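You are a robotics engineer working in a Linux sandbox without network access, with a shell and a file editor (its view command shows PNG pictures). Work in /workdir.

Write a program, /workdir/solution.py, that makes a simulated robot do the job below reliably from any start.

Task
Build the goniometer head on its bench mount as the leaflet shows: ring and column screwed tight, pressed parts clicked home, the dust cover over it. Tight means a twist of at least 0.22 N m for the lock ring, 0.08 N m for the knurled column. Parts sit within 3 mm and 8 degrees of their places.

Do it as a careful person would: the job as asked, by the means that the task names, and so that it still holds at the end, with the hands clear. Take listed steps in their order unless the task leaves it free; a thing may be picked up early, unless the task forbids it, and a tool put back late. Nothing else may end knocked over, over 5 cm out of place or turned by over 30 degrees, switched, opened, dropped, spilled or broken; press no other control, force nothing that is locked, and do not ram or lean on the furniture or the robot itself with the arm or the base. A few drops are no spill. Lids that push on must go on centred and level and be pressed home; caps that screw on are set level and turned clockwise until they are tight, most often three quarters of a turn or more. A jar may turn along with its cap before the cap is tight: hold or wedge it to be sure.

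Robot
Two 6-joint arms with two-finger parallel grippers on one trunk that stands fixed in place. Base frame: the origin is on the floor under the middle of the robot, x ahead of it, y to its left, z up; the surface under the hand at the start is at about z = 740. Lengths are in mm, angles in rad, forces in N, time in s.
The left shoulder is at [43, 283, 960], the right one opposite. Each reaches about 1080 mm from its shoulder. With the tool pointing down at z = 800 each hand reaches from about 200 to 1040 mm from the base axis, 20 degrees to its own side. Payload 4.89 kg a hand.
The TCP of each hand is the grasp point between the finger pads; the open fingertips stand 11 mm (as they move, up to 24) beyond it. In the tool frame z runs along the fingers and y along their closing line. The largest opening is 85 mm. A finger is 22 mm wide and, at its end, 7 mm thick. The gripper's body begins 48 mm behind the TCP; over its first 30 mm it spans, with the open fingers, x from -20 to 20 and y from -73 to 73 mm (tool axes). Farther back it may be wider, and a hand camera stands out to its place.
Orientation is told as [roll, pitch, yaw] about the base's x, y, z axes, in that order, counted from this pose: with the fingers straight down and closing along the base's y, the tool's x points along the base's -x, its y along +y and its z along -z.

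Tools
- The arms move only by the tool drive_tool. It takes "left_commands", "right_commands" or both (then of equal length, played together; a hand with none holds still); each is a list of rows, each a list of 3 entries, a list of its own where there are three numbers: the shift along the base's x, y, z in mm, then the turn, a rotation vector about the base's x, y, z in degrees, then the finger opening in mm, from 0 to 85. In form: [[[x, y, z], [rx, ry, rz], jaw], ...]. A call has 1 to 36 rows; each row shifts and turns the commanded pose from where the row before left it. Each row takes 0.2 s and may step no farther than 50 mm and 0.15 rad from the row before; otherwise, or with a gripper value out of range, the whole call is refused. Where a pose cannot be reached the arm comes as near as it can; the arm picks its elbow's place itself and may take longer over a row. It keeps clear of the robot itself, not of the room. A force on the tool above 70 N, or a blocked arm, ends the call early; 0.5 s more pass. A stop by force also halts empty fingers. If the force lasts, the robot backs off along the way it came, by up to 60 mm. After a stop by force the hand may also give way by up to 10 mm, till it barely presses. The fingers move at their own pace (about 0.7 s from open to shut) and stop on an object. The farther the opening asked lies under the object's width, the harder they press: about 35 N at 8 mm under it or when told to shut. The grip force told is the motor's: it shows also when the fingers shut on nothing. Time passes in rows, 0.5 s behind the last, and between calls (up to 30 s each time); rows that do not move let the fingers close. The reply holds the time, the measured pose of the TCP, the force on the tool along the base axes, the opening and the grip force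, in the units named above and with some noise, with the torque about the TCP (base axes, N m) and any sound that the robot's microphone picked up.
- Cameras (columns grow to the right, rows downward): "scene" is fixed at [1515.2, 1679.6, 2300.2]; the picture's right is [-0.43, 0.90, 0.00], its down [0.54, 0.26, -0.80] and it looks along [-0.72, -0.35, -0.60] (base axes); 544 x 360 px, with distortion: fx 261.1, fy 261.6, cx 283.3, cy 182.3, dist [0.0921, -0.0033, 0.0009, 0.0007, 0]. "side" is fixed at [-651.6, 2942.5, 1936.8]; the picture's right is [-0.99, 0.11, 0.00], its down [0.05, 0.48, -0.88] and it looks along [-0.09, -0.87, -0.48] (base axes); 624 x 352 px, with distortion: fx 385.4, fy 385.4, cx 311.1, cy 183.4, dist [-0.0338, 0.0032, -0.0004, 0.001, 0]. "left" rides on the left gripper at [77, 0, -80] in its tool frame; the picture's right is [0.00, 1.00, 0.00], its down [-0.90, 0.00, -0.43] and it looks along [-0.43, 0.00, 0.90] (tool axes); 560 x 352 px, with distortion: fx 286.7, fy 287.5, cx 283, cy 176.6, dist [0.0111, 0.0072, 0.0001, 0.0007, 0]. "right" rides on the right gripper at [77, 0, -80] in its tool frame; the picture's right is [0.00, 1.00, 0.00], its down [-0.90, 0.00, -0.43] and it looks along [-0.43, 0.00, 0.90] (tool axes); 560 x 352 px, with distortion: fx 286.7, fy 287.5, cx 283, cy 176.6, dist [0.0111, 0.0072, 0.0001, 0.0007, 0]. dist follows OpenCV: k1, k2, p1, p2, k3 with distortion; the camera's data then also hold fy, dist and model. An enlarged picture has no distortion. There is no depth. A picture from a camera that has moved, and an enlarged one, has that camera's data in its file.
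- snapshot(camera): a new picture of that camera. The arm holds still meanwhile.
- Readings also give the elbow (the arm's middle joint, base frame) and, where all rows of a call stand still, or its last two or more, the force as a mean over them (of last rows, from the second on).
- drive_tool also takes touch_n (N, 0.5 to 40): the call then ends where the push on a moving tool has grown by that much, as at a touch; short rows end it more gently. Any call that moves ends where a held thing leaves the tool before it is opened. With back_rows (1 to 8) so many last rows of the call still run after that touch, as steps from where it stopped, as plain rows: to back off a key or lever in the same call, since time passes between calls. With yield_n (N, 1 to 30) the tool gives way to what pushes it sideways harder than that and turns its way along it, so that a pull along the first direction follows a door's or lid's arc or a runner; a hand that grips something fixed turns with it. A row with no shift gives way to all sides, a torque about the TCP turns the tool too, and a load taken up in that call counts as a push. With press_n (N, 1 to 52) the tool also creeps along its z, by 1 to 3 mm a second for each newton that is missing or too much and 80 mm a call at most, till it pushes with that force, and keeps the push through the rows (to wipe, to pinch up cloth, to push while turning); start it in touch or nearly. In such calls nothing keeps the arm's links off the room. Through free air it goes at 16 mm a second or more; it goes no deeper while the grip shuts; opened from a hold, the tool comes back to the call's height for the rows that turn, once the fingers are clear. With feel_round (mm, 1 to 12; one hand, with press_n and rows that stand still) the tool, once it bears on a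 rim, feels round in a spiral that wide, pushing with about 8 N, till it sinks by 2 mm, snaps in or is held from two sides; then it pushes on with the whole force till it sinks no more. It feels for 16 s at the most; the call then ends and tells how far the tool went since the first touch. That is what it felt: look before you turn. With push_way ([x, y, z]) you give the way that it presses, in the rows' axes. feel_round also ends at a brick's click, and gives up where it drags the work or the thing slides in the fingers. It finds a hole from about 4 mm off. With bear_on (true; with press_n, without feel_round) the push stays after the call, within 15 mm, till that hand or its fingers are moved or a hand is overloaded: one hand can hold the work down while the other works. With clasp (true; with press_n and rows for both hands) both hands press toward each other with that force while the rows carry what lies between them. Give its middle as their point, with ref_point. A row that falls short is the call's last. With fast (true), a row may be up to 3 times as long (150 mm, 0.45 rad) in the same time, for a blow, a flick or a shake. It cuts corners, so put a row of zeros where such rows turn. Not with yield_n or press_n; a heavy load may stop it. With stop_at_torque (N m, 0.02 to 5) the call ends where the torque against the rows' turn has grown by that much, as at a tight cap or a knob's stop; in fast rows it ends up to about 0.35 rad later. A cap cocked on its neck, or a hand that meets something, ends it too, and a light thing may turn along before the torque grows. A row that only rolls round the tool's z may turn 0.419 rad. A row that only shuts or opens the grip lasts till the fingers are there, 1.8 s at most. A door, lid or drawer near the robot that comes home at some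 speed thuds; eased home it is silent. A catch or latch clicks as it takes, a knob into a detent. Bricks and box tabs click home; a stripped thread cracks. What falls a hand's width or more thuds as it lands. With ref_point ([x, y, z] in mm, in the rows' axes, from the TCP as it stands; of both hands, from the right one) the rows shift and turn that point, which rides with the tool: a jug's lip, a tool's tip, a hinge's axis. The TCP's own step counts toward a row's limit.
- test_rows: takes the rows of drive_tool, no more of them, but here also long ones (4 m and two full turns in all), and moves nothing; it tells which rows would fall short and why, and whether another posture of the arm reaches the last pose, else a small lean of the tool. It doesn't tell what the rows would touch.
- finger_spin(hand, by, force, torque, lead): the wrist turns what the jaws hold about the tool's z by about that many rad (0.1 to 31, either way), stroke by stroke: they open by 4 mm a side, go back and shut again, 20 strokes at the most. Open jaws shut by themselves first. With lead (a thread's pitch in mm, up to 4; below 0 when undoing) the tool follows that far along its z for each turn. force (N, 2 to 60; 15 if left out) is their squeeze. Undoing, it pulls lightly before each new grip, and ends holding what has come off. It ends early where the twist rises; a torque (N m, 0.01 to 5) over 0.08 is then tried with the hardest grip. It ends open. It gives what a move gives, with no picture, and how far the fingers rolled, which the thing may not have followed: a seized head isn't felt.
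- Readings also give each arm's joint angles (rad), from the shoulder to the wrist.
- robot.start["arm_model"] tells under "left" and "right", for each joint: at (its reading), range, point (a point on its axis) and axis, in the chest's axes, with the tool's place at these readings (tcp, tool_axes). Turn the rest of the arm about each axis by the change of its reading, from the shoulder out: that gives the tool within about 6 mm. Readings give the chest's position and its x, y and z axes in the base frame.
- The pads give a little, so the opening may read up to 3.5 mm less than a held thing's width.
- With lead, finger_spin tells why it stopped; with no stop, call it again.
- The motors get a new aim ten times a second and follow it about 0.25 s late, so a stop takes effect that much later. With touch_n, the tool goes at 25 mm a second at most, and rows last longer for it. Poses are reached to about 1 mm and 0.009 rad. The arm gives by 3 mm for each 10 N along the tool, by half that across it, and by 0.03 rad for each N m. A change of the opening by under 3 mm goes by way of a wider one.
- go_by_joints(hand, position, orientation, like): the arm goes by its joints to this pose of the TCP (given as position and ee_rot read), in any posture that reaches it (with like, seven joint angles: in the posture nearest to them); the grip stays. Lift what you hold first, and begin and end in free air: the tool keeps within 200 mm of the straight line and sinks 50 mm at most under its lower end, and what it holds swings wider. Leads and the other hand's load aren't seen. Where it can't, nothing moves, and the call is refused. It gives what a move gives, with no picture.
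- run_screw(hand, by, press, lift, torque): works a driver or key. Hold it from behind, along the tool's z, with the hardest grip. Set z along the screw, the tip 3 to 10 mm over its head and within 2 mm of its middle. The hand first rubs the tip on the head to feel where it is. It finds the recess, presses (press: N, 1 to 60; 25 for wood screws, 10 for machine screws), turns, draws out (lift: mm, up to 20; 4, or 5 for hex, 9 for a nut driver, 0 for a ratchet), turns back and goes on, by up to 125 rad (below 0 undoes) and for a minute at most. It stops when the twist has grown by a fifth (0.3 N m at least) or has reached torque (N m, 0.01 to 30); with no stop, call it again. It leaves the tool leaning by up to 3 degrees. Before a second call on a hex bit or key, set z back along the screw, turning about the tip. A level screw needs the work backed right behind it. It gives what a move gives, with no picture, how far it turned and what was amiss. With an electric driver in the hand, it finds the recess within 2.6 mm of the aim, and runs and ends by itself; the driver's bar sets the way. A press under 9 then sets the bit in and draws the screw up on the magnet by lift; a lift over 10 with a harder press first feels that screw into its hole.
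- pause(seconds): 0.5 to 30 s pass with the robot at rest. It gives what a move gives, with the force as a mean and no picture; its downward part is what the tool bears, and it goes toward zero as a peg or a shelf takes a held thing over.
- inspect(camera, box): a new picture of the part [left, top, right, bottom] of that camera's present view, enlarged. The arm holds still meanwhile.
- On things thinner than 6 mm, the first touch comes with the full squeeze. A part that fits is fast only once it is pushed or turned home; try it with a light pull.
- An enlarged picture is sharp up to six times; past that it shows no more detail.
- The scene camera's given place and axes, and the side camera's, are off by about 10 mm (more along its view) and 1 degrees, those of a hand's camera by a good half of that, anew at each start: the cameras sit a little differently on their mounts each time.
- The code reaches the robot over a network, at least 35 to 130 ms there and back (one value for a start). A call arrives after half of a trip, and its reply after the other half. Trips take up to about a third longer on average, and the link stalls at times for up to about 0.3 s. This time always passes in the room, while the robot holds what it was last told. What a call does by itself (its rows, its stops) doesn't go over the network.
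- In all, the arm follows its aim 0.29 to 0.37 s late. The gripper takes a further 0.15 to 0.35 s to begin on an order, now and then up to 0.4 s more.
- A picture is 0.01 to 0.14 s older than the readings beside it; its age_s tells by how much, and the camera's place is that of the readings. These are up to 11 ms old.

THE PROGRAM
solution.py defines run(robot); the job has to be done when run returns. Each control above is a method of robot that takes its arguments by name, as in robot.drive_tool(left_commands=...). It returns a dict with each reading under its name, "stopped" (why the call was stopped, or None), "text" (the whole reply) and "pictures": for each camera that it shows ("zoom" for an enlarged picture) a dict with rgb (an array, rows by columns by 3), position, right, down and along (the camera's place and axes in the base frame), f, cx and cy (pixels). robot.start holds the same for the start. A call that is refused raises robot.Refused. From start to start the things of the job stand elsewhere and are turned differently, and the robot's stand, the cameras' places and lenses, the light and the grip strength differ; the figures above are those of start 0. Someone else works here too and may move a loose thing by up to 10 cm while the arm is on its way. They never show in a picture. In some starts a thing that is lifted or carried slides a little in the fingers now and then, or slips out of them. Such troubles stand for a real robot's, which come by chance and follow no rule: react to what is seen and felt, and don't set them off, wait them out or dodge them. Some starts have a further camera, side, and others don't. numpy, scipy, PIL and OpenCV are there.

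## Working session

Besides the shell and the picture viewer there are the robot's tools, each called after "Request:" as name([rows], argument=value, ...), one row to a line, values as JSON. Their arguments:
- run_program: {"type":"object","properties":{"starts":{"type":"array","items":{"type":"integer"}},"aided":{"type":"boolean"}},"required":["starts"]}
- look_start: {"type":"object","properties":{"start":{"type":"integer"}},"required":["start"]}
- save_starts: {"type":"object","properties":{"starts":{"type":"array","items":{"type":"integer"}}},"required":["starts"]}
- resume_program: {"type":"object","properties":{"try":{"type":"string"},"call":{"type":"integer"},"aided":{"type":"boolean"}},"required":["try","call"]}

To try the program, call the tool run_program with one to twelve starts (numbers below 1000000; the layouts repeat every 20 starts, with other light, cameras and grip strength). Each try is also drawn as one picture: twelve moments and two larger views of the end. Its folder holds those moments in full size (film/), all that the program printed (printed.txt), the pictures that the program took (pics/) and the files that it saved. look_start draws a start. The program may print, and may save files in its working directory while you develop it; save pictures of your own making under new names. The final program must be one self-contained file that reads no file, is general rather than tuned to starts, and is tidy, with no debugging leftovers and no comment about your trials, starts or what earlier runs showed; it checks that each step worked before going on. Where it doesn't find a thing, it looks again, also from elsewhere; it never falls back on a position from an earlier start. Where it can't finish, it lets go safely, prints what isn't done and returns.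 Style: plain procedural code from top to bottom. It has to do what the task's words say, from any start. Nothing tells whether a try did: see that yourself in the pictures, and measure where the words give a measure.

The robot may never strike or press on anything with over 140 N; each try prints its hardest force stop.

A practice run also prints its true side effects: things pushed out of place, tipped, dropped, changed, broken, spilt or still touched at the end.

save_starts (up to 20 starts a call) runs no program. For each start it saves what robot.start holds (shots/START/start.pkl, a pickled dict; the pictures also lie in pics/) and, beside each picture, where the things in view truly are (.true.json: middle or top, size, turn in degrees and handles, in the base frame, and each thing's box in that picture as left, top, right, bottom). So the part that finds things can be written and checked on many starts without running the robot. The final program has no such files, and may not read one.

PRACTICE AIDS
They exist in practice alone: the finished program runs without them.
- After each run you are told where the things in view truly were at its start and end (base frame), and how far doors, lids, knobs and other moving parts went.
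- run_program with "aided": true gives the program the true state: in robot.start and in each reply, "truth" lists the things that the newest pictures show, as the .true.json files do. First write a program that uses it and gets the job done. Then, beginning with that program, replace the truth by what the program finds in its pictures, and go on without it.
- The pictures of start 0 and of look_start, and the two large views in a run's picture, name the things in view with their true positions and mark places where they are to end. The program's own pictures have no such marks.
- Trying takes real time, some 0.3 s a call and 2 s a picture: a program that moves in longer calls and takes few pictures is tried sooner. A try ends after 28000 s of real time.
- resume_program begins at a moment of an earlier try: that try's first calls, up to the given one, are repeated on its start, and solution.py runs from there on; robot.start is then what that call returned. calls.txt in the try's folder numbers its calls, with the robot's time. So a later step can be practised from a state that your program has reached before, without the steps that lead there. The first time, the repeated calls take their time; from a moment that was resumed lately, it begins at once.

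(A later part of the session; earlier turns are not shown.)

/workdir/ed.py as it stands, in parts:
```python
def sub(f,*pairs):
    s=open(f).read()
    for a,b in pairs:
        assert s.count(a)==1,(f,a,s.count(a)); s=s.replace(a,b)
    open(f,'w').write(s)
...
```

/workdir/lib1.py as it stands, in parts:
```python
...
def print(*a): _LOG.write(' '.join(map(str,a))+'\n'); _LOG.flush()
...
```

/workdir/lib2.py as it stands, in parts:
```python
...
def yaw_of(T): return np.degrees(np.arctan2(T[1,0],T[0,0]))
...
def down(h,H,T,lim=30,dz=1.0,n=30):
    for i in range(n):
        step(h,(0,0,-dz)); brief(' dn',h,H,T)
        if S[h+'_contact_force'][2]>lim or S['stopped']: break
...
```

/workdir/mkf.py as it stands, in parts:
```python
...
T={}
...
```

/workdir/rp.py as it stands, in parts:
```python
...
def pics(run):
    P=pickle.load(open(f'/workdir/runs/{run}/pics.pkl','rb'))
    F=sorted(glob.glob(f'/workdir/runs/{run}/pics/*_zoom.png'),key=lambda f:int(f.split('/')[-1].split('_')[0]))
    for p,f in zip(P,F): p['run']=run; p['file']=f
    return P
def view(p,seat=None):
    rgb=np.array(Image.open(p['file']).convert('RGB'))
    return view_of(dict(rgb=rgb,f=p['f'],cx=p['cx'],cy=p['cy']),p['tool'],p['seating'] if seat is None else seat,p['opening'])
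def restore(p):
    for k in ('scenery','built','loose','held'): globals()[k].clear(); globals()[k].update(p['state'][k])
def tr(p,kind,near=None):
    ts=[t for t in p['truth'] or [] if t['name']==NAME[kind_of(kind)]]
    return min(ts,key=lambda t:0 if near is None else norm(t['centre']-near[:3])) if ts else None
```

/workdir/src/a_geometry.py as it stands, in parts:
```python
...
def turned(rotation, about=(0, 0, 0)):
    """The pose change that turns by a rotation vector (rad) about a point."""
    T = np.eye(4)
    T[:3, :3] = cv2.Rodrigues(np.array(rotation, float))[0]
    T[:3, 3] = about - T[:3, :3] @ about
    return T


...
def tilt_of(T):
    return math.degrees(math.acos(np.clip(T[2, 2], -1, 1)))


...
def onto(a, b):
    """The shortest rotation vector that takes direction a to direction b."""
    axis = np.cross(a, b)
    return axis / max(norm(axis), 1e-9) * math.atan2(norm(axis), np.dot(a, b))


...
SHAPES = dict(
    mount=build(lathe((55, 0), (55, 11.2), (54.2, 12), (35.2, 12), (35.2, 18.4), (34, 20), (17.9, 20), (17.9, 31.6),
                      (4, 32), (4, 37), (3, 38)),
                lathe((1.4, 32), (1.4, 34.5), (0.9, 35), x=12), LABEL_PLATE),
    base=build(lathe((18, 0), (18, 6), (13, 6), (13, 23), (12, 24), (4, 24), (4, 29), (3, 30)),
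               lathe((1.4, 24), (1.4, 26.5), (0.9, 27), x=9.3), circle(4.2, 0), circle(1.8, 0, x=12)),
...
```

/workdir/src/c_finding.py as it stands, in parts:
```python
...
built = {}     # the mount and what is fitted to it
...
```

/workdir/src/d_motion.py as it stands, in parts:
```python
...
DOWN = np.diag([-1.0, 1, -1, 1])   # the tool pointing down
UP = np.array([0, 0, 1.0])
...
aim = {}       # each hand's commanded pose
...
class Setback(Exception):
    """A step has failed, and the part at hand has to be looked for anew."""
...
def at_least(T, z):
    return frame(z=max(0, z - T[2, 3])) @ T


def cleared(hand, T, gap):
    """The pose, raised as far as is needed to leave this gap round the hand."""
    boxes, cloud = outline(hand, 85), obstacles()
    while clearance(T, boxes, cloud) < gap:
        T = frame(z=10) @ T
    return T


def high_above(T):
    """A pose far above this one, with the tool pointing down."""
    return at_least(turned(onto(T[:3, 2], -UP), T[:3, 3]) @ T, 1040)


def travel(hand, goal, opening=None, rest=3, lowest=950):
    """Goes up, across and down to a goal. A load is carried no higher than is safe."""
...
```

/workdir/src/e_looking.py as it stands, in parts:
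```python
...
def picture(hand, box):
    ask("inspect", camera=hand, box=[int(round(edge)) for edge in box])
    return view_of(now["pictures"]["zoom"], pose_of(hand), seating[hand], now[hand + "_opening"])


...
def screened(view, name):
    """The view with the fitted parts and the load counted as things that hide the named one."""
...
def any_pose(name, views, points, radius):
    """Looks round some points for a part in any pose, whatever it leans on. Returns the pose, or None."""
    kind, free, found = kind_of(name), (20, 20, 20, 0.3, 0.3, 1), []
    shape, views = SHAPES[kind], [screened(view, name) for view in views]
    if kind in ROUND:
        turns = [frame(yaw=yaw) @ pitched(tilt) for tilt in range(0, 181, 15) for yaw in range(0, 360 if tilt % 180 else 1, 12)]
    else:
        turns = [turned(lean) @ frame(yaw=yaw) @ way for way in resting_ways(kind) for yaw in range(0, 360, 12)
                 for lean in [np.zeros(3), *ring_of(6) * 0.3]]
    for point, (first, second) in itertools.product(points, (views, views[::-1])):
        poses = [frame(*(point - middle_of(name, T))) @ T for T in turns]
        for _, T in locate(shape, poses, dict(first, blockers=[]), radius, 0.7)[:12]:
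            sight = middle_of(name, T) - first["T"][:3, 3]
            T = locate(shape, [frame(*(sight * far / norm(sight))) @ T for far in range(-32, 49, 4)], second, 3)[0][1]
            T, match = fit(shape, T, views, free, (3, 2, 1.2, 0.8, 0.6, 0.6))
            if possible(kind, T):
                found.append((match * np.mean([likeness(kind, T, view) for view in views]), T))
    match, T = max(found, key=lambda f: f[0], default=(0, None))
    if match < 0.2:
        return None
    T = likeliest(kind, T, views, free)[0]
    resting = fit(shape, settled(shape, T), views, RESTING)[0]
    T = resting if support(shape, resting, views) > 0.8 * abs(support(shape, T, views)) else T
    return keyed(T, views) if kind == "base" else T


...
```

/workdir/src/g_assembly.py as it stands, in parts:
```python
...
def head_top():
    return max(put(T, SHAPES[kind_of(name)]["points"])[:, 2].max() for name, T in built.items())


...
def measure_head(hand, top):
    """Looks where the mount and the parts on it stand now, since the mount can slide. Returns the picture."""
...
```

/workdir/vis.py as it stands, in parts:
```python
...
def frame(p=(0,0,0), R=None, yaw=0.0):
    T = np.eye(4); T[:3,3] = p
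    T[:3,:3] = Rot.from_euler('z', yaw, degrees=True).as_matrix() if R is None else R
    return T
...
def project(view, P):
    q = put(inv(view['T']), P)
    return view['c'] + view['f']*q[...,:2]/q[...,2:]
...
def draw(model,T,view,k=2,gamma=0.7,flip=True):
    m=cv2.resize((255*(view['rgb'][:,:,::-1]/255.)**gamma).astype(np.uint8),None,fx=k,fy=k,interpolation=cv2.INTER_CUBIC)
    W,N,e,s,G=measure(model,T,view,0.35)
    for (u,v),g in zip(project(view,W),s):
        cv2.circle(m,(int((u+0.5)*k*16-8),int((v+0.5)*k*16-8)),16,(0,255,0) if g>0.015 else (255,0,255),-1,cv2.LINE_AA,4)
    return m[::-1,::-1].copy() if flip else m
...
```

```bash
cd /workdir && cat src/g_assembly.py; cat w22.py; cat w19.py; cat L.sh
```

```text
# ---------------------------------------------------------------- building the head

# For each part: what it sits on, its pose there, and two heights above that seat: where it first meets the head,
# and where it stops unless it is screwed in. Last, the force (N) to press it with.
SEATS = dict(
    base=("mount", frame(z=32), 6, 0, 6), ring=("mount", frame(z=26), 18, 4, 5), rail=("base", frame(z=24), 6, 0, 18),
    lower=("rail", frame(z=7), 0, 0, 0), pin1=("rail", frame(0, 21.6, 1), 5, 0, 14),
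    upper=("lower", frame(z=12), 0, 0, 0), pin2=("lower", frame(-21.6, 0, 6), 5, 0, 14),
    column=("upper", frame(z=12), 8, 4.5, 5), cup=("column", frame(z=24), 6, 0, 14),
    sample=("cup", frame(z=10), 4, 0, 3), cover=("mount", frame(z=12), 132, 0, 3),
)
CLICKING = ("rail", "pin1", "pin2", "cup")
RUNS = dict(lower=np.array([0, -1.0, 0]), upper=np.array([1.0, 0, 0]))   # the way that each slide is pushed on
RUN_IN = 33
TWISTS = dict(ring=(0.22, 0.42), column=(0.08, 0.17))   # N m: what is asked for, and what is aimed at
THREAD = 4 * 2 * np.pi
RING_GRIP = 26   # N: enough for the twist, without dragging the mount about


def seat_of(name):
    return built[SEATS[name][0]] @ SEATS[name][1]


def seat_goals(name):
    """The poses in which a part counts as fitted, each with the way that leads to it."""
    if name in ("base", "cover") and tilt_of(loose[name]) > 40:   # these are stood up first, to see the key or get at the knob
        return []
    turn = 180 if name == "upper" else 15 if kind_of(name) in ROUND and name != "base" else 360
    before = [frame(*(-RUNS[name] * far)) for far in (RUN_IN, RUN_IN / 2)] if name in RUNS else []
    return [(0, [seat_of(name) @ T @ frame(yaw=yaw) for T in before + [frame(z=SEATS[name][3])]]) for yaw in range(0, 360, turn)]


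def head_top():
    return max(put(T, SHAPES[kind_of(name)]["points"])[:, 2].max() for name, T in built.items())


def carry_along(name, change):
    """Notes that a fitted part has moved, and with it all that was fitted after it."""
    for other in list(built)[list(built).index(name):]:
        built[other] = change @ built[other]


def measure_head(hand, top):
    """Looks where the mount and the parts on it stand now, since the mount can slide. Returns the picture."""
    shape, slack = SHAPES["mount"], (20, 20, 0.005, 1e-4, 1e-4, 0.1)
    for wide in (False, True, False):
        mount = built["mount"]
        view = look_at(hand, put(mount, [*(ring_of(8) * 50 + 12 * UP), (top + 15 - BOARD_Z) * UP]), 110 if wide else 8)
        seen = screened(view, "mount")
        T, match = fit(shape, mount, [seen], slack)
        if match < 0.5:
            turns = [mount @ frame(yaw=yaw) for yaw in range(-45, 46, 5)]
            for _, start in locate(shape, turns, seen, *((110, 1.7) if wide else (25, 0.6)))[:3]:
                T, match = max((T, match), fit(shape, start, [seen], slack), key=lambda f: f[1])
        if match > 0.3:
            turn = max(range(-40, 41), key=lambda yaw: max(support(LABEL, T @ frame(yaw=yaw), [seen]), 15) + 12 * (yaw == 0))
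            T = fit(shape, T @ frame(yaw=turn), [seen], slack)[0] if turn else T
            carry_along("mount", T @ inv(mount))
            if not wide:
                break
    else:
        raise Setback("the mount is not to be seen")
    for name in [name for name in built if name in ("rail", "lower", "upper")]:
        T, match = fit(SHAPES[name], built[name], [screened(view, name)], (0.3, 0.3, 0.002, 1e-4, 1e-4, 0.02), (1.5, 1, 0.6, 0.4))
        if match > 0.3:
            turn = rotation_of(T @ inv(built[name]))[2]
            carry_along("rail", turned(turn * UP * (1 if name == "rail" else 0.5), built["mount"][:3, 3]))
    return view


def hover(name, hand, spin):
    """Holds a part above and behind its seat, and measures both. Returns the pose in which it is to end."""
    goal = seat_of(name) @ spin
    tool = frame(z=max(head_top() + 12 - goal[2, 3], 25)) @ goal @ inv(held["pose"])
    away = -tool[:3, 0] * [1, 1, 0]
    tool = frame(*(away / norm(away) * (15 + np.abs(SHAPES[kind_of(name)]["points"][:, :2]).max()))) @ tool
    travel(hand, cleared(hand, tool, 6))
    if has_slid(hand):
        raise Setback("it has slid in the fingers")
    measure_head(hand, head_top())
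    return seat_of(name) @ spin


def bring(hand, pose):
    """Takes the held part across to above a pose, then down to it, and sets its foot exactly."""
    tool = pose @ inv(held["pose"])
    move(hand, at_least(tool, aim[hand][2, 3]), step=15, rest=1)
    if move(hand, tool, step=5, rest=2, touch_n=4):
        home_in(hand, tool, held["pose"][:3, 3])


def short_of(hand, goal):
    """Where the held part's foot is, counted from the goal."""
    return put(pose_of(hand) @ held["pose"], (0, 0, 0)) - goal[:3, 3]


def press(hand, force, **options):
    """Pushes down, lightly at first and giving way sideways in between, until a click is heard or nothing sinks any more."""
    snaps = now["snaps"]
    for push in (min(force, 6), force, force, force):
        relax(hand, across=UP)
        height = pose_of(hand)[2, 3]
        drive(hand, [], 8, press_n=9 if options else push, push_way=[0, 0, -1], **options)
        if now["snaps"] > snaps or not options and push == force and pose_of(hand)[2, 3] > height - 0.7:
            break
        options = {}


def wiggle(hand, goal, force):
    """Turns a keyed part to and fro under a push until its key drops in."""
    for degrees in (6, -12, 18, -24, 12):
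        there = turned(np.radians(degrees) * UP, goal[:3, 3]) @ aim[hand]
        drive(hand, way(hand, aim[hand], there, 1, 0.02), press_n=force, push_way=[0, 0, -1], stop_at_torque=0.12)
        if short_of(hand, goal)[2] < 1.3:
            break


def insert(name, hand, spin):
    """Lowers a part onto its peg, thread or recess and presses it home. True once it is there."""
    _, _, entry, rest, push = SEATS[name]
    slack = 3.5 if name == "cover" else 1.3
    for _ in range(2):
        goal, snaps = hover(name, hand, spin), now["snaps"]
        if kind_of(name) == "pin":
            away = (goal[:3, 3] - built[SEATS[name][0]][:3, 3]) * [1, 1, 0]
            bring(hand, frame(*(0.9 * away / norm(away) + 15 * UP)) @ goal)
            shift(hand, -7 * UP, step=2, touch_n=3)
        bring(hand, frame(z=entry + 3 - rest) @ goal)
        shift(hand, -(short_of(hand, goal)[2] + 1.2) * UP, step=5 if name == "cover" else 2, rest=2, touch_n=3)
        if now["snaps"] == snaps and (name in CLICKING or short_of(hand, goal)[2] > slack):
            press(hand, push)
        for remedy in ("feel", "wiggle", "feel") if name in ("base", "rail") else ("feel",):
            if now["snaps"] > snaps or short_of(hand, goal)[2] < slack:
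                break
            if remedy == "wiggle":
                wiggle(hand, goal, push)
            elif name not in ("base", "rail") or short_of(hand, goal)[2] > 4:
                press(hand, push, feel_round=2.5)
        relax(hand)
        if now["snaps"] > snaps:
            return True
        has_slid(hand)
        if short_of(hand, goal)[2] < slack + 1.2 * (name in CLICKING):
            return True
        shift(hand, (entry + 6 - rest - short_of(hand, goal)[2]) * UP, step=4)
    return False


def slide_on(name, hand, spin):
    """Sets a slide down in front of its dovetail and pushes it along towards the wall. True once the dovetail holds it."""
    for attempt in range(3):
        goal = hover(name, hand, spin)
        run = seat_of(name)[:3, :3] @ RUNS[name]
        start = frame(*(-RUN_IN * run)) @ goal
        bring(hand, frame(z=3) @ start)
        shift(hand, -(short_of(hand, goal)[2] + 1.5 * attempt) * UP, step=1, rest=2, touch_n=3)
        relax(hand)
        for left in (29, 26, 22, 15, 8, 3, 1.5, 0, -1, -2, -3):
            shift(hand, (-short_of(hand, goal) @ run - left) * run, step=3, rest=3)
            if -force_on(hand) @ run > (4.5 if short_of(hand, goal) @ run > -1.3 else 7):
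                break
            relax(hand, across=run)
        relax(hand)
        if short_of(hand, goal) @ run > -22:
            return True
        shift(hand, -(short_of(hand, start) @ run + 1) * run, step=3)
    return False


def where_on_head(name, hand):
    """Looks at a part that has been let go on the head. Returns its offset from its seat, or None if it isn't there."""
    kind, (x, y, z) = kind_of(name), seat_of(name)[:3, 3]
    turn = yaw_of(aim[hand] @ DOWN) if tilt_of(aim[hand] @ DOWN) < 20 else 0
    top = max(head_top(), z + SHAPES[kind]["points"][:, 2].max())
    travel(hand, cleared(hand, frame(x, y, top + 45, turn) @ frame(-10) @ DOWN, 6), 85, lowest=830)
    view = screened(measure_head(hand, top), name)
    shape, seat = SHAPES[kind], seat_of(name)
    if name in RUNS:
        starts, slack = [frame(*(-far * RUNS[name])) for far in range(0, RUN_IN + 3, 3)], (1, 1, 0.005, 1e-4, 1e-4, 0.02)
    else:
        starts, slack = [frame(z=z) for z in (0, 2, 4, 6, 8)], (0.1, 0.1, 2, 1e-4, 1e-4, 0.02)
    T, match = max((fit(shape, seat @ start, [view], slack, (1.5, 1, 0.6, 0.5)) for start in starts), key=lambda f: f[1])
    body = painted(kind, T, view) > 0
    share = colours(view)[COLOUR[kind]][body].sum() / max(body.sum(), 1)
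    return put(inv(seat), T[:3, 3]) if share > 0.35 and match > (0.45 if 20 < shape["radius"] < 40 else 0.1) else None


def search_head(name):
    """Looks whether a part has stayed on the head or the mount, off its seat. True if so, and then it is on the map again."""
    top, foot = (np.r_[built["mount"][:2, 3], z] for z in (head_top(), BOARD_Z + 20))
    T = any_pose(name, two_views((top + foot) / 2, 60), [top, foot] if top[2] > foot[2] + 30 else [top], 55)
    if T is not None:
        loose[name] = T
    return T is not None


def nudge_home(name, hand, offset):
    """Pushes a slide, or presses a part that clicks, the rest of its way with the shut fingers."""
    T = seat_of(name) @ frame(*offset)
    top = SHAPES[kind_of(name)]["points"][:, 2].max() if name != "rail" else 12
    if name in RUNS:
        tool = T @ frame(*(-27 * RUNS[name] + 4 * UP), 90 * (name == "upper")) @ DOWN @ frame(z=-fingertip(0))
    else:
        tool = T @ frame(z=top + 4) @ DOWN @ frame(z=-fingertip(0))
    travel(hand, frame(z=20) @ tool, 0, lowest=830)
    move(hand, tool, step=5, rest=2, touch_n=4)
    if name in RUNS:
        run = T[:3, :3] @ RUNS[name]
        shift(hand, (5 - offset @ RUNS[name]) * run, step=2, rest=2, touch_n=6)
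        shift(hand, -3 * run)
    else:
        shift(hand, -6 * UP, step=2, touch_n=3)
        press(hand, 24)
    shift(hand, 25 * UP, step=6)


def roll(hand, angle, step, lead=0.0, **options):
    """Turns the tool clockwise (rad) about its axis. Returns how far it went, and whether nothing stopped it."""
    before, count = now[hand + "_joint angles"][6], math.ceil(abs(angle) / step)
    poses = [aim[hand] @ frame(0, 0, lead * part / (2 * np.pi), math.degrees(part)) for part in np.linspace(0, angle, count + 1)[1:]]
    free = drive(hand, poses, **options)
    return SIDE[hand] * (before - now[hand + "_joint angles"][6]), free


def tighten(hand, name, room):
    """Turns on in small steps, by room (rad) at most. Returns how far it went, and whether the twist came up."""
    (least, wanted), twists, highest, angle = TWISTS[name], [0, 0], 0.0, 0.0
    if name == "ring":   # a light push keeps the mount from turning along
        shift(hand, min(force_on(hand)[2] - 4, 0) * GIVE * UP)
    while angle < room - 0.1 and len(twists) < 18:
        angle += roll(hand, 0.05, 0.05)[0]
        twists.append(now[hand + "_moment"][2])
        highest = max(highest, np.mean(twists[-3:]))
        if highest > (wanted if len(twists) < 12 else 1.4 * least):   # a weak grip slides before the aim is reached
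            print(f"{name}: tight at {highest:.2f} N m")
            return angle, True
        if len(twists) > 8 and np.mean(twists[-3:]) < 0.5 * least:
            break
    return angle, False


def screw_tight(name, hand, height):
    """Turns the ring or the column down its thread, stroke by stroke. True once it has taken the twist that is asked for."""
    _, width, *_, tips = GRIPS[name][0]
    x, y, z = seat_of(name)[:3, 3] + (tips + fingertip(width)) * UP
    left, tight = THREAD if height > 2.5 else 0.0, False
    travel(hand, frame(x, y, z + 34, yaw_of(aim[hand] @ DOWN)) @ DOWN, width + 9, rest=0, lowest=830)
    while left > -THREAD and not tight:
        set_jaw(hand, width + 9)
        roll(hand, SIDE[hand] * now[hand + "_joint angles"][6] - 2.88, 0.41)
        tool = frame(x, y, z + max(left, 0) / (2 * np.pi), yaw_of(aim[hand] @ DOWN)) @ DOWN
        if not move(hand, tool, step=5, rest=2, touch_n=4) and aim[hand][2, 3] > tool[2, 3] + 5:
            raise Setback("the fingers met something")
        home_in(hand, tool, within=(0.8, 0.8, 2))
        set_jaw(hand, 0)
        if abs(now[hand + "_opening"] - width) > 4:
            raise Setback("the fingers did not close on it")
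        if name == "ring" and now[hand + "_grip_force"] > RING_GRIP + 3:
            set_jaw(hand, width - 10 * RING_GRIP / now[hand + "_grip_force"])
        room = 5.7
        while room > 0.5 and not tight:
            angle, step = (min(room, left - 3), 0.41) if left > 3.5 else (room, 0.05)
            angle, free = roll(hand, angle, step, 1, stop_at_torque=0.55 * TWISTS[name][0] + 0.052)
            more, tight = (0.0, False) if free else tighten(hand, name, room - angle)
            left, room = left - angle - more, room - angle - more
    withdraw(hand, width + 9)
    return tight


def make_fast(name, hand, snaps):
    """Checks a part that has been let go on the head, and finishes what is left: pushing, pressing or screwing."""
    tight = False
    for attempt in range(4):
        offset = where_on_head(name, hand)
        if offset is None:
            return False
        if name in TWISTS:
            if tight and offset[2] < 2.5:
                return True
            tight = screw_tight(name, hand, offset[2])
        elif name in RUNS:
            if -offset @ RUNS[name] < 0.9 + 0.4 * attempt:
                return True
            nudge_home(name, hand, offset)
        elif name in CLICKING:
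            if now["snaps"] > snaps or attempt > 1 and offset[2] < 1.5:
                print(f"{name}: " + ("clicked home" if now["snaps"] > snaps else "pressed home, with no click heard"))
                return True
            nudge_home(name, hand, offset)
        elif offset[2] < (5 if name == "cover" else 3):
            return True
    return False


def make_room_for(name):
    """Moves a part that can't be fitted from where it lies or, if it can't be gripped at all, its nearest neighbour."""
    if not set_aside(name):
        gaps = {other: norm(T[:2, 3] - loose[name][:2, 3]) - SHAPES[kind_of(other)]["radius"] for other, T in loose.items()}
        del gaps[name]
        if min(gaps.values(), default=math.inf) < 90:
            neighbour = min(gaps, key=gaps.get)
            find(neighbour)
            set_aside(neighbour)


def look_for(name, afresh):
    """Finds a part on the table, after moving the cover if that stands in the way of the work."""
    if afresh:
        survey()
    if name != "cover" and "cover" in loose and norm(loose["cover"][:2, 3] - built["mount"][:2, 3]) < 150:
        find("cover")
        set_aside("cover")
    find(name)


def fit_on(name):
    """Finds a part, carries it to the head and makes it fast there. True once that is seen to be so."""
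    hand, snaps, head_searches = None, 0, 0
    tried.clear()
    spots_used.clear()
    for attempt in range(16):
        try:
            if hand and name not in loose and norm(aim[hand][:2, 3] - built["mount"][:2, 3]) < 100:
                if make_fast(name, hand, snaps):
                    built[name] = seat_of(name)
                    return True
                head_searches = 2 * (name != "cover")
            hand, head_searches = None, head_searches - 1
            if head_searches < 0 or not search_head(name):
                head_searches = 0
                look_for(name, attempt % 4 == 3)
            taken = take(name, seat_goals)
            if taken is None:
                make_room_for(name)
                head_searches = 0
                continue
            hand, snaps, head_searches = taken[0], now["snaps"], 0
            if not (slide_on if name in RUNS else insert)(name, hand, inv(seat_of(name)) @ taken[1]):
                raise Setback("it would not go home")
            withdraw(hand, held["width"] + 7)
        except Setback as why:
            print(f"{name}: {why}")
            back_off()
    return False


def put_back(hand, by_feel):
    """Returns the held part to where it was picked up: the usual way, or straight across and by feel."""
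    if by_feel:
        move(hand, at_least(held["origin"] @ inv(held["pose"]), aim[hand][2, 3]), step=10, touch_n=6)
    else:
        shift(hand, 15 * UP, step=5)
    put_down(hand, held["origin"])


def back_off():
    """After a setback: puts back what is still held, and lifts the hands clear."""
    for by_feel in (False, True):
        try:
            if held:
                put_back(held["hand"], by_feel)
        except Setback as why:
            print(f"While putting it back: {why}")
    for hand in SIDE:
        if aim[hand][2, 3] < 950:
            withdraw(hand, now[hand + "_opening"] + 8)
            if not move(hand, at_least(aim[hand], 950)):
                move(hand, high_above(aim[hand]))


def run(robot):
    now.update(robot.start, robot=robot, lenses=robot.start["pictures"], snaps=0)
    for hand in SIDE:
        aim[hand], jaw[hand], seating[hand] = pose_of(hand), 85, np.eye(4)
    try:
        if get_bearings():
            for name in ORDER:
                if not fit_on(name):
                    break
    except (Setback, LookupError, robot.Refused) as why:
        print(f"Stopped: {why!r}")
        back_off()
    for hand in SIDE:
        move(hand, at_least(aim[hand], 1040))
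    missing = [name for name in ORDER if name not in built]
    print("Not done: " + ", ".join(missing) if missing else "The head is built and covered.")
from rp import *
run=sys.argv[1]; P=[p for p in pics(run) if p['by'][-2:]==['survey','photograph_table'] and p['f']<400 and 'sample' in p['state']['built']]
for i in range(0,min(len(P),24),4):
    ps=P[i:i+4]; restore(ps[-1]); loose.pop('cover',0); vs=[view(p) for p in ps]; ts=[tr(p,'cover') for p in ps if tr(p,'cover')]
    if not ts: continue
    c=np.array(ts[0]['centre']); t0=time.time()
    for n in list(loose):
        if norm(loose[n][:2,3]-c[:2])<100: del loose[n]
    f=all_sightings('cover',vs); f.sort(key=lambda f:-f[0])
    good=[round(float(m),2) for m,_,T in f if norm(middle_of('cover',T)-c)<25][:1]; bad=[(round(float(m),2),middle_of('cover',T).round(),round(tilt_of(T))) for m,_,T in f if norm(middle_of('cover',T)-c)>25][:1]
    print(run,ps[0]['n'],c,good,bad,round(time.time()-t0))
from rp import *
run=sys.argv[1]; ns=list(map(int,sys.argv[3:])); name=sys.argv[2]; ims=[]
for p in pics(run):
    if p['n'] in ns:
        restore(p); v=view(p)
        T={**built,**loose}.get(name)
        ims.append(cv2.resize(draw([(SHAPES[kind_of(name)],T)] if T is not None else [],v),(560,350)))
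ims+=[ims[0]*0]*(-len(ims)%2)
cv2.imwrite('v.png',np.vstack([np.hstack(ims[i:i+2]) for i in range(0,len(ims),2)]))
#!/bin/bash
# L.sh run part [from to]: compact log of one part's step
awk -v p="$2" '/^@fit_on/{on=($2==p)} on' runs/$1/log.txt | grep -v " pic " | sed -E 's/(left|right) joints allow.*\]//; s/ r\[-?0 -?0 -?0\]//; s/-0\.0([] ])/0\1/g; s/\.0([] ])/\1/g; s/ cpu[0-9]$//; s/  +/ /g; s/ t[0-9]+ / /; s/> \[[^]]*\] P/P/; s/d\[0 0 0\] //' | sed -n "${3:-1},${4:-9999}p" | cut -c1-170
```

```bash
cd /workdir && export OMP_NUM_THREADS=1 OPENBLAS_NUM_THREADS=1; nproc; cat rp.py; (timeout 200 python3 w22.py 034_start425 > o425.txt 2>&1 &) ; (timeout 200 python3 w22.py 034_start433 > o433.txt 2>&1 &); cat runs/034_start425/printed.txt | tail -20; cat runs/034_start433/printed.txt | tail -20; ls runs/034_start425
```

```text
1
from dev import *
from PIL import Image
def pics(run):
    P=pickle.load(open(f'/workdir/runs/{run}/pics.pkl','rb'))
    F=sorted(glob.glob(f'/workdir/runs/{run}/pics/*_zoom.png'),key=lambda f:int(f.split('/')[-1].split('_')[0]))
    for p,f in zip(P,F): p['run']=run; p['file']=f
    return P
def view(p,seat=None):
    rgb=np.array(Image.open(p['file']).convert('RGB'))
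    return view_of(dict(rgb=rgb,f=p['f'],cx=p['cx'],cy=p['cy']),p['tool'],p['seating'] if seat is None else seat,p['opening'])
def restore(p):
    for k in ('scenery','built','loose','held'): globals()[k].clear(); globals()[k].update(p['state'][k])
def tr(p,kind,near=None):
    ts=[t for t in p['truth'] or [] if t['name']==NAME[kind_of(kind)]]
    return min(ts,key=lambda t:0 if near is None else norm(t['centre']-near[:3])) if ts else None
ring: it is not where it was
ring: tight at 0.44 N m
rail: it has left the fingers
rail: clicked home
pin1: clicked home
upper: it has left the fingers
pin2: clicked home
column: tight at 0.18 N m
cup: clicked home
cover: it has left the fingers
Stopped: LookupError('cover')
Not done: cover
base: it has left the fingers
ring: tight at 0.46 N m
rail: clicked home
pin1: it has been moved
pin1: clicked home
upper: it has left the fingers
pin2: clicked home
column: tight at 0.24 N m
cup: clicked home
cover: it has left the fingers
Stopped: LookupError('cover')
Not done: cover
calls.txt
film
film.png
log.txt
pics
pics.pkl
printed.txt
solution.py
state_base.pkl
state_column.pkl
state_cover.pkl
state_cup.pkl
state_lower.pkl
state_pin1.pkl
state_pin2.pkl
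state_rail.pkl
state_ring.pkl
state_sample.pkl
state_upper.pkl
```

```bash
cd /workdir && export OMP_NUM_THREADS=1 OPENBLAS_NUM_THREADS=1; cat > w28.py <<'E'
from rp import *
run=sys.argv[1]; P=[p for p in pics(run) if p['by'][-2:]==['survey','photograph_table'] and p['f']<400 and 'sample' in p['state']['built']]
print([p['n'] for p in P])
ims=[]
for p in P[:int(sys.argv[2])]:
    restore(p); v=view(p)
    ims.append(cv2.resize(v['rgb'][...,::-1],(560,350)))
ims+=[ims[0]*0]*(-len(ims)%2)
cv2.imwrite('v.png',np.vstack([np.hstack(ims[i:i+2]) for i in range(0,len(ims),2)]))
E
python3 w28.py 034_start425 6
```

```text
[586, 591, 598, 603, 610, 615, 622, 627, 634, 639, 646, 651, 658, 663, 670, 675, 682, 687, 694, 699, 706, 711, 718, 723, 730, 735, 742, 747, 754, 759, 766, 771, 778, 783, 790, 795]
```

View /workdir/v.png

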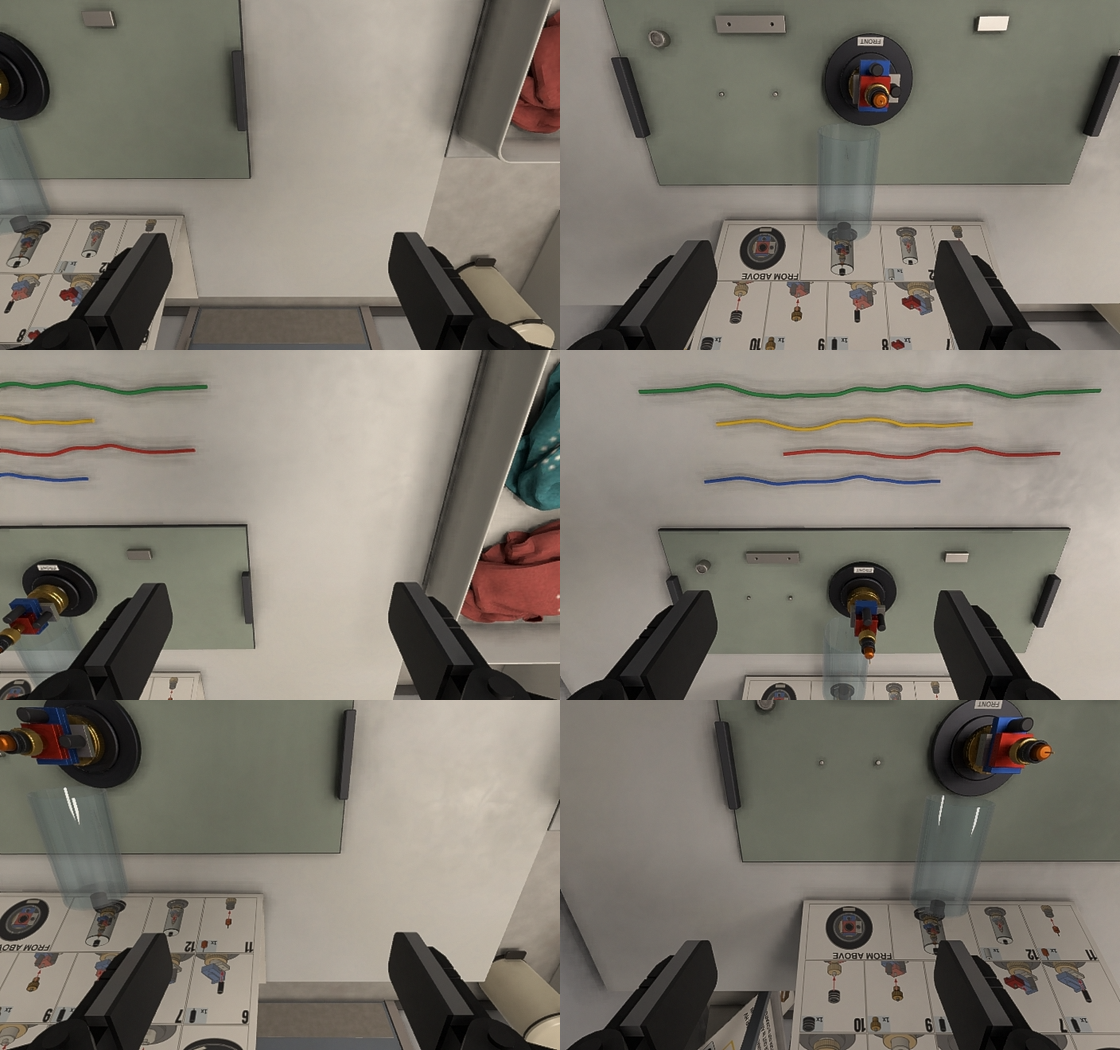

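```bash
cd /workdir && cat o425.txt o433.txt
```

```text
(no output)
```

```bash
cd /workdir && pkill -f w22.py; for r in runs/02[5-9]_* runs/03[0-3]_*; do x=$(grep -E "left the fingers|slid|not to be seen|no place|met some|would not|stopped" $r/printed.txt | tr '\n' ';'); [ -n "$x" ] && echo "$(basename $r): $x"; done | cut -c1-260; echo; cat runs/034_start426/printed.txt; cat runs/034_start428/printed.txt
```

```text
026_start322: base: it has left the fingers;base: it has left the fingers;rail: it has left the fingers;pin1: it has left the fingers;pin1: it has left the fingers;cup: it has left the fingers;cup: it has left the fingers;
026_start323: ring: it has left the fingers;lower: it has left the fingers;pin2: it has left the fingers;sample: it has left the fingers;
026_start326: rail: it has left the fingers;upper: it has left the fingers;pin2: it has slid in the fingers;cup: it has left the fingers;
026_start327: base: it has left the fingers;lower: it has left the fingers;pin2: it has left the fingers;column: it has left the fingers;
026_start329: rail: it has left the fingers;pin1: it has left the fingers;sample: it has left the fingers;
026_start334: ring: it has left the fingers;upper: it has left the fingers;cup: it has left the fingers;
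026_start336: lower: it has left the fingers;lower: it has left the fingers;upper: it has left the fingers;upper: it has left the fingers;pin2: it has left the fingers;column: it has left the fingers;
026_start337: base: it has left the fingers;lower: it has left the fingers;upper: it has left the fingers;sample: it has left the fingers;cover: it has left the fingers;cover: there is no place to look from;cover: there is no place to look from;cover: there is
028_start322: cover: there is no place to look from;cover: there is no place to look from;cover: there is no place to look from;cover: the arm was stopped on its way;cover: there is no place to look from;cover: the arm was stopped on its way;cover: there is no
028_start334: cover: there is no place to look from;
028_start337: Stopped: Setback('it has left the fingers');
029_start326: Stopped: Setback('the arm was stopped on its way');
029_start334: Stopped: Setback('the arm was stopped on its way');
030_start403: rail: it has left the fingers;pin2: it has left the fingers;
030_start405: upper: it has left the fingers;
030_start407: rail: it has left the fingers;cup: it has slid in the fingers;
031_start410: ring: it has left the fingers;pin1: it has left the fingers;
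031_start411: lower: it has slid in the fingers;
031_start415: upper: it has left the fingers;
033_start417: rail: it has slid in the fingers;upper: it has left the fingers;upper: it would not go home;upper: it would not go home;upper: it would not go home;upper: it would not go home;
033_start420: column: it has left the fingers;
033_start421: base: it has left the fingers;
033_start423: cup: it has slid in the fingers;

base: it has left the fingers
ring: tight at 0.44 N m
rail: clicked home
pin1: clicked home
pin2: it has left the fingers
pin2: clicked home
column: it has left the fingers
column: the mount is not to be seen
column: the mount is not to be seen
column: the mount is not to be seen
column: the mount is not to be seen
column: the mount is not to be seen
column: the mount is not to be seen
column: the mount is not to be seen
column: tight at 0.20 N m
cup: clicked home
The head is built and covered.
ring: tight at 0.46 N m
rail: clicked home
lower: it is not where it was
pin1: clicked home
upper: it has left the fingers
upper: it has left the fingers
pin2: there is no place to look from
pin2: clicked home
column: tight at 0.19 N m
cup: it has left the fingers
cup: it has slid in the fingers
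cup: clicked home
The head is built and covered.
```

```bash
cd /workdir && ./L.sh 034_start426 column | grep -E "^@|Setback|!" | head -70 | cut -c1-150; grep -n "pic" runs/034_start426/log.txt | sed -n 1,3p | cut -c1-200
```

```text
@fit_on column call 446
 !insert Setback('it has left the fingers')
 !measure_head Setback('the mount is not to be seen')
 !insert Setback('the mount is not to be seen')
 !measure_head Setback('the mount is not to be seen')
 !insert Setback('the mount is not to be seen')
 !measure_head Setback('the mount is not to be seen')
 !insert Setback('the mount is not to be seen')
 !measure_head Setback('the mount is not to be seen')
 !insert Setback('the mount is not to be seen')
 !measure_head Setback('the mount is not to be seen')
 !insert Setback('the mount is not to be seen')
 !measure_head Setback('the mount is not to be seen')
 !insert Setback('the mount is not to be seen')
 !measure_head Setback('the mount is not to be seen')
 !insert Setback('the mount is not to be seen')
5: #3 pic left ['get_bearings', 'photograph_table']
6: #4 pic left ['get_bearings', 'photograph_table']
7: #5 pic left ['get_bearings', 'photograph_table']
```

```bash
cd /workdir && export OMP_NUM_THREADS=1 OPENBLAS_NUM_THREADS=1; cat > w29.py <<'E'
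from rp import *
run=sys.argv[1]; P=[p for p in pics(run) if 'measure_head' in p['by'] and 'pin2' in p['state']['built'] and 'column' not in p['state']['built']]
print([(p['n'],round(tilt_of(p['tool']@DOWN)),round(yaw_of(p['tool']@DOWN))) for p in P])
ims=[]
for p in P[:2]+P[6:8]+P[14:16]:
    restore(p); v=view(p); print(p['n'],p['tool'].round(2), tr(p,'mount') and tr(p,'mount')['centre'],built['mount'][:3,3].round(1))
    ims.append(cv2.resize(draw([(SHAPES['mount'],built['mount'])],v),(560,350)))
ims+=[ims[0]*0]*(-len(ims)%2)
cv2.imwrite('v.png',np.vstack([np.hstack(ims[i:i+2]) for i in range(0,len(ims),2)]))
E
python3 w29.py 034_start426
```

```text
[(466, 0, -4), (512, 60, -101), (513, 60, -101), (514, 60, -101), (540, 60, -101), (541, 60, -101), (542, 60, -101), (594, 60, -101), (595, 60, -101), (596, 60, -101), (624, 60, -101), (625, 60, -101), (626, 60, -101), (651, 60, 34), (652, 60, 34), (653, 60, 34), (679, 60, 34), (680, 60, 34), (681, 60, 34), (732, 60, 33), (733, 60, 33), (734, 60, 33), (780, 45, 4), (791, 0, 0), (828, 0, -7)]
466 [[ -1.     0.07  -0.   611.2 ]
 [  0.07   1.     0.   -29.4 ]
 [  0.     0.    -1.   909.9 ]
 [  0.     0.     0.     1.  ]] [620.0, -30.0, 767.0] [620.4 -30.3 748. ]
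512 [[  0.1    0.98  -0.17 617.5 ]
 [  0.49  -0.2   -0.85 -37.1 ]
 [ -0.87   0.    -0.5  893.9 ]
 [  0.     0.     0.     1.  ]] [620.0, -30.0, 767.0] [620.2 -30.2 748. ]
542 [[  0.1    0.98  -0.17 618.8 ]
 [  0.49  -0.2   -0.85 -40.4 ]
 [ -0.87   0.    -0.5  894.6 ]
 [  0.     0.     0.     1.  ]] [620.0, -30.0, 767.0] [620.2 -30.2 748. ]
594 [[  0.09   0.98  -0.17 618.8 ]
 [  0.49  -0.19  -0.85 -36.2 ]
 [ -0.86  -0.    -0.5  893.7 ]
 [  0.     0.     0.     1.  ]] [620.0, -30.0, 767.0] [620.2 -30.2 748. ]
652 [[ -0.42  -0.56  -0.72 660.8 ]
 [ -0.27   0.83  -0.48  -4.  ]
 [  0.87  -0.01  -0.5  904.  ]
 [  0.     0.     0.     1.  ]] [620.0, -30.0, 767.0] [620.2 -30.2 748. ]
653 [[ -0.42  -0.56  -0.72 660.8 ]
 [ -0.27   0.83  -0.48  -4.  ]
 [  0.87  -0.01  -0.5  904.  ]
 [  0.     0.     0.     1.  ]] [620.0, -30.0, 767.0] [620.2 -30.2 748. ]
```

View /workdir/v.png

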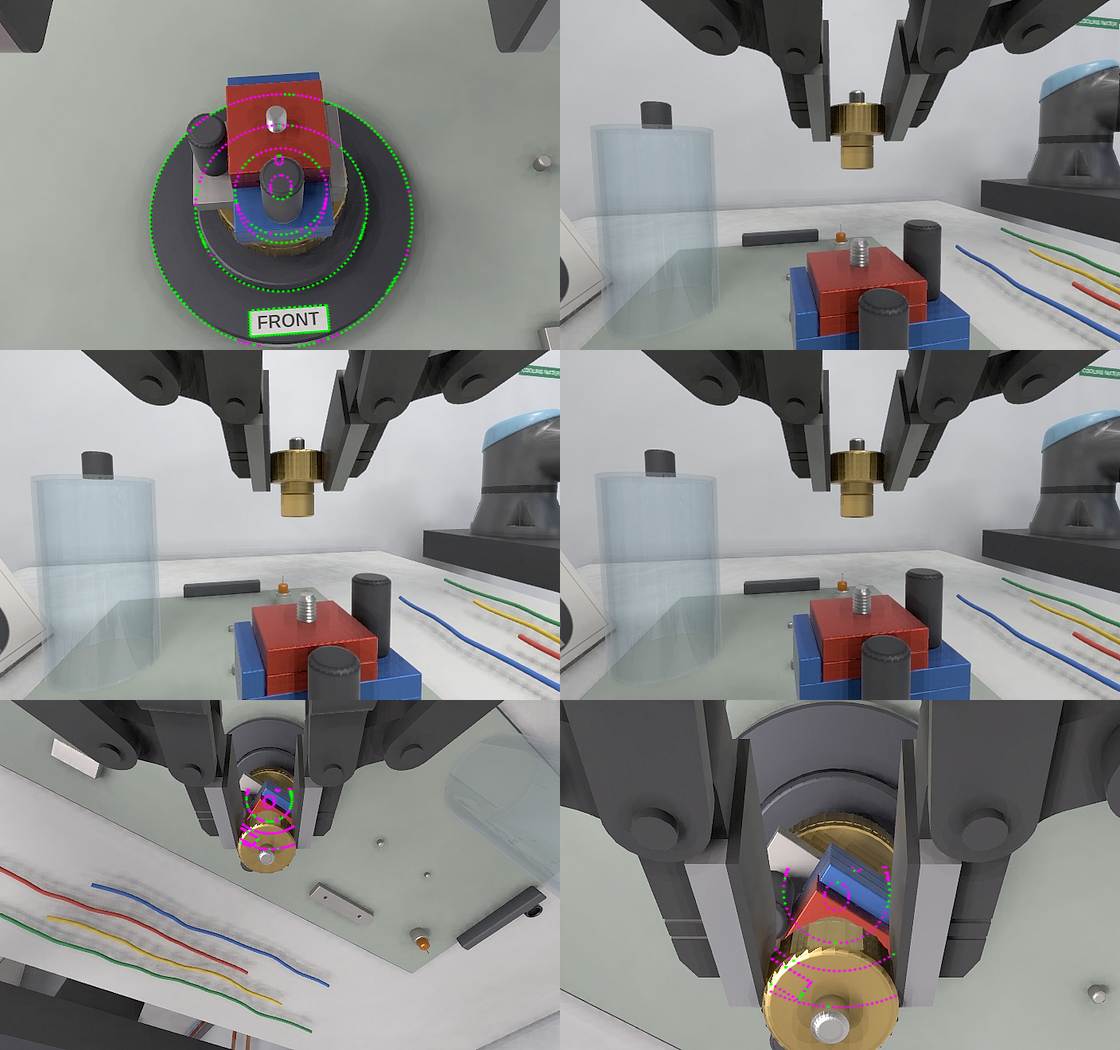

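```bash
cd /workdir && export OMP_NUM_THREADS=1 OPENBLAS_NUM_THREADS=1; cat ed.py mk.sh mkf.py rs.sh; cat > e10.py <<'E'
exec(open('/workdir/ed.py').read())
sub(G,('''since the mount can slide. Returns the picture."""''','''since the mount can slide. Returns the picture, or None."""'''),
('''    else:
        raise Setback("the mount is not to be seen")
    for name in [name''','''    else:
        return None
    for name in [name'''),
('''def hover(name, hand, spin):''','''def look_at_head(hand, top):
    """Measures the head, if need be from above: a hand that leans far over does not see the mount."""
    view, here = measure_head(hand, top), aim[hand]
    if view is None:
        travel(hand, cleared(hand, frame(z=20) @ pointing_down(here), 6), lowest=830)
        view = measure_head(hand, top)
        travel(hand, here, lowest=830)
    if view is None:
        raise Setback("the mount is not to be seen")
    return view


def hover(name, hand, spin):'''),
('''    measure_head(hand, head_top())
''','''    look_at_head(hand, head_top())
'''),
('screened(measure_head(hand, top), name)','screened(look_at_head(hand, top), name)'))
sub(D,('''def high_above(T):
    """A pose far above this one, with the tool pointing down."""
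    return at_least(turned(onto(T[:3, 2], -UP), T[:3, 3]) @ T, 1040)''','''def pointing_down(T):
    return turned(onto(T[:3, 2], -UP), T[:3, 3]) @ T


def high_above(T):
    return at_least(pointing_down(T), 1040)'''))
E
python3 e10.py; cat > w30.py <<'E'
from rp import *
ims=[]
for run in ['034_start425','034_start433','034_start429','029_start322','029_start329','029_start334','029_start326','028_start337']:
    try: P=[p for p in pics(run) if p['by'][-2:]==['survey','photograph_table'] and p['f']<400 and 'sample' in p['state']['built']][:4]
    except Exception as e: print(run,e); continue
    ts=[tr(p,'cover') for p in P if tr(p,'cover')]
    if not ts: print(run,'none'); continue
    c=np.array(ts[0]['centre']); print(run,c)
    v=min((view(p) for p in P),key=lambda v:norm(project(v,c)-(280,120)))
    s=np.log(cv2.GaussianBlur(v['rgb'].astype(np.float32),(0,0),1.5)+10)
    t=s[...,2]-s[...,0]
    ims+=[cv2.resize(v['rgb'][...,::-1],(420,262)),cv2.resize(cv2.applyColorMap(np.clip((t-np.median(t))*500+100,0,255).astype(np.uint8),cv2.COLORMAP_JET),(420,262))]
ims+=[ims[0]*0]*(-len(ims)%4)
cv2.imwrite('v.png',np.vstack([np.hstack(ims[i:i+4]) for i in range(0,len(ims),4)]))
E
./mk.sh; python3 w30.py
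```

```text
def sub(f,*pairs):
    s=open(f).read()
    for a,b in pairs:
        assert s.count(a)==1,(f,a,s.count(a)); s=s.replace(a,b)
    open(f,'w').write(s)
def block(f,start,end,new):
    s=open(f).read(); a=s.index(start); b=s.index(end,a) if end else len(s)
    open(f,'w').write(s[:a]+new+s[b:])
A,B,C,D,E,F,G=['/workdir/src/%s.py'%n for n in 'a_geometry b_vision c_finding d_motion e_looking f_handling g_assembly'.split()]
#!/bin/bash
# mk.sh [state.pkl] : dev solution with logging
cat src/*.py tail.py > solution.py
if [ -n "$1" ]; then python3 - "$1" <<'P'
import sys,base64,pickle
b=open(sys.argv[1],'rb').read(); s=open('solution.py').read()
open('solution.py','w').write(s.replace('_RESUME = None','_RESUME = %r'%base64.b64encode(b)))
print('resume at call',pickle.loads(b)['n'])
P
fi
python3 -m py_compile solution.py
# appends fault injection to the dev build: mkf.py "4:base,upper" "5:ring,jam_lower" ...
import sys,lay
T={}
for a in sys.argv[1:]:
    k,f=a.split(':'); T[int(k)]=([t['centre'][:2] for t in lay.truth(int(k)) if 'board' not in t['name'] and 'mount' not in t['name']],f.split(','))
open('solution.py','a').write('''
_TABLE = %r
_FAULTS = None
_ask2 = ask
def ask(control, **a):
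    global _FAULTS
    if _FAULTS is None:
        seen = [t['centre'][:2] for t in now['robot'].start.get('truth') or []]
        k = max(_TABLE, key=lambda k: sum(any(norm(np.subtract(c, s)) < 3 for s in seen) for c in _TABLE[k][0]))
        _FAULTS = list(_TABLE[k][1]); _D['rng'] = np.random.default_rng(int(abs(now['left_position'][0] * 10))); _log('FAULTS', k, _FAULTS)
    callers = [f.name for f in _tb.extract_stack()]
    if held and control == 'drive_tool' and held['name'] in _FAULTS and 'hover' in callers and 'travel' in callers:
        key = held['hand'] + '_commands'; rows = a[key]; _FAULTS.remove(held['name'])
        k = max(1, int(len(rows) * _D['rng'].uniform(0.6, 0.97))); still = [[0, 0, 0], [0, 0, 0]]
        _ask2(control, **{key: rows[:k]})
        _log('DROP', held['name'], _p(pose_of(held['hand']) @ held['pose']))
        now['robot'].drive_tool(**{key: [still + [held['width'] + 10]]})
        return _ask2(control, **{key: [still + [0]]})
    if held and control == 'drive_tool' and held['name'] + '!' in _FAULTS and 'bring' in callers:
        key = held['hand'] + '_commands'; _FAULTS.remove(held['name'] + '!'); still = [[0, 0, 0], [0, 0, 0]]
        b = _D['rng'].uniform(0, 6.28); d = np.r_[built['mount'][:2, 3] - (pose_of(held['hand']) @ held['pose'])[:2, 3] + _D['rng'].uniform(7, 13) * np.array([np.cos(b), np.sin(b)]), 0]
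        _ask2(control, **{key: [[(d / 4).tolist(), [0, 0, 0], 0]] * 4})
        _log('DROP', held['name'], _p(pose_of(held['hand']) @ held['pose']))
        now['robot'].drive_tool(**{key: [still + [held['width'] + 10]]})
        return _ask2(control, **{key: [still + [0]]})
    return _ask2(control, **a)
_shift = shift
def shift(hand, by, *a, **k):
    if held and 'jam_' + held['name'] in _FAULTS and _tb.extract_stack(limit=2)[0].name == 'slide_on' and abs(by[2]) < 0.1:
        if put(inv(seat_of(held['name'])), (pose_of(hand) @ held['pose'])[:3, 3]) @ RUNS[held['name']] > -21: return True
    return _shift(hand, by, *a, **k)
''' % T)
#!/bin/bash
# rs.sh RUN part hand [last] : dev build that resumes just after a drop of that part (hand raised, empty)
./mk.sh runs/$1/state_$2.pkl
cat >> solution.py <<P
_once = dict(look_for=look_for, take=take, insert=insert, slide_on=slide_on)
def look_for(*a):
    globals()['look_for'] = _once['look_for']
    for h in SIDE: aim[h], jaw[h] = pose_of(h), round(min(now[h + '_opening'], 85))
def take(name, g):
    globals()['take'] = _once['take']; loose.pop(name, None); return '$3', seat_of(name)
def insert(*a):
    globals().update(insert=_once['insert'], slide_on=_once['slide_on']); raise Setback('dropped')
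slide_on = insert
_fo2 = fit_on
def fit_on(name): return ORDER.index(name) <= ORDER.index('${4:-$2}') and _fo2(name)
P
python3 -m py_compile solution.py
034_start425 [754. -59. 787.]
034_start433 [754.  44. 787.]
034_start429 [ 715. -224.  787.]
029_start322 [ 687. -218.  787.]
Traceback (most recent call last):
  File "/workdir/w30.py", line 9, in <module>
    v=min((view(p) for p in P),key=lambda v:norm(project(v,c)-(280,120)))
  File "/workdir/w30.py", line 9, in <genexpr>
    v=min((view(p) for p in P),key=lambda v:norm(project(v,c)-(280,120)))
           ~~~~^^^
  File "/workdir/rp.py", line 9, in view
    rgb=np.array(Image.open(p['file']).convert('RGB'))
                            ~^^^^^^^^
KeyError: 'file'
```

View /workdir/v.png

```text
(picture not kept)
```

```bash
cd /workdir && export OMP_NUM_THREADS=1 OPENBLAS_NUM_THREADS=1; for r in runs/02[6-9]_* runs/034*; do echo -n "$(basename $r):$(ls $r/pics 2>/dev/null| wc -l) "; done; echo; sed -i "s/if p\['by'\]\[-2:\]==\['survey'/if 'file' in p and p['by'][-2:]==['survey'/" w30.py; python3 w30.py
```

```text
026_start322:0 026_start323:0 026_start326:0 026_start327:0 026_start329:0 026_start334:0 026_start336:0 026_start337:0 027_start348:240 028_start322:0 028_start329:0 028_start334:0 028_start337:0 029_start322:0 029_start326:0 029_start329:0 029_start334:0 034_start424:528 034_start425:746 034_start426:616 034_start428:536 034_start429:792 034_start431:406 034_start432:418 034_start433:744 
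034_start425 [754. -59. 787.]
034_start433 [754.  44. 787.]
034_start429 [ 715. -224.  787.]
029_start322 none
029_start329 none
029_start334 none
029_start326 none
028_start337 none
```

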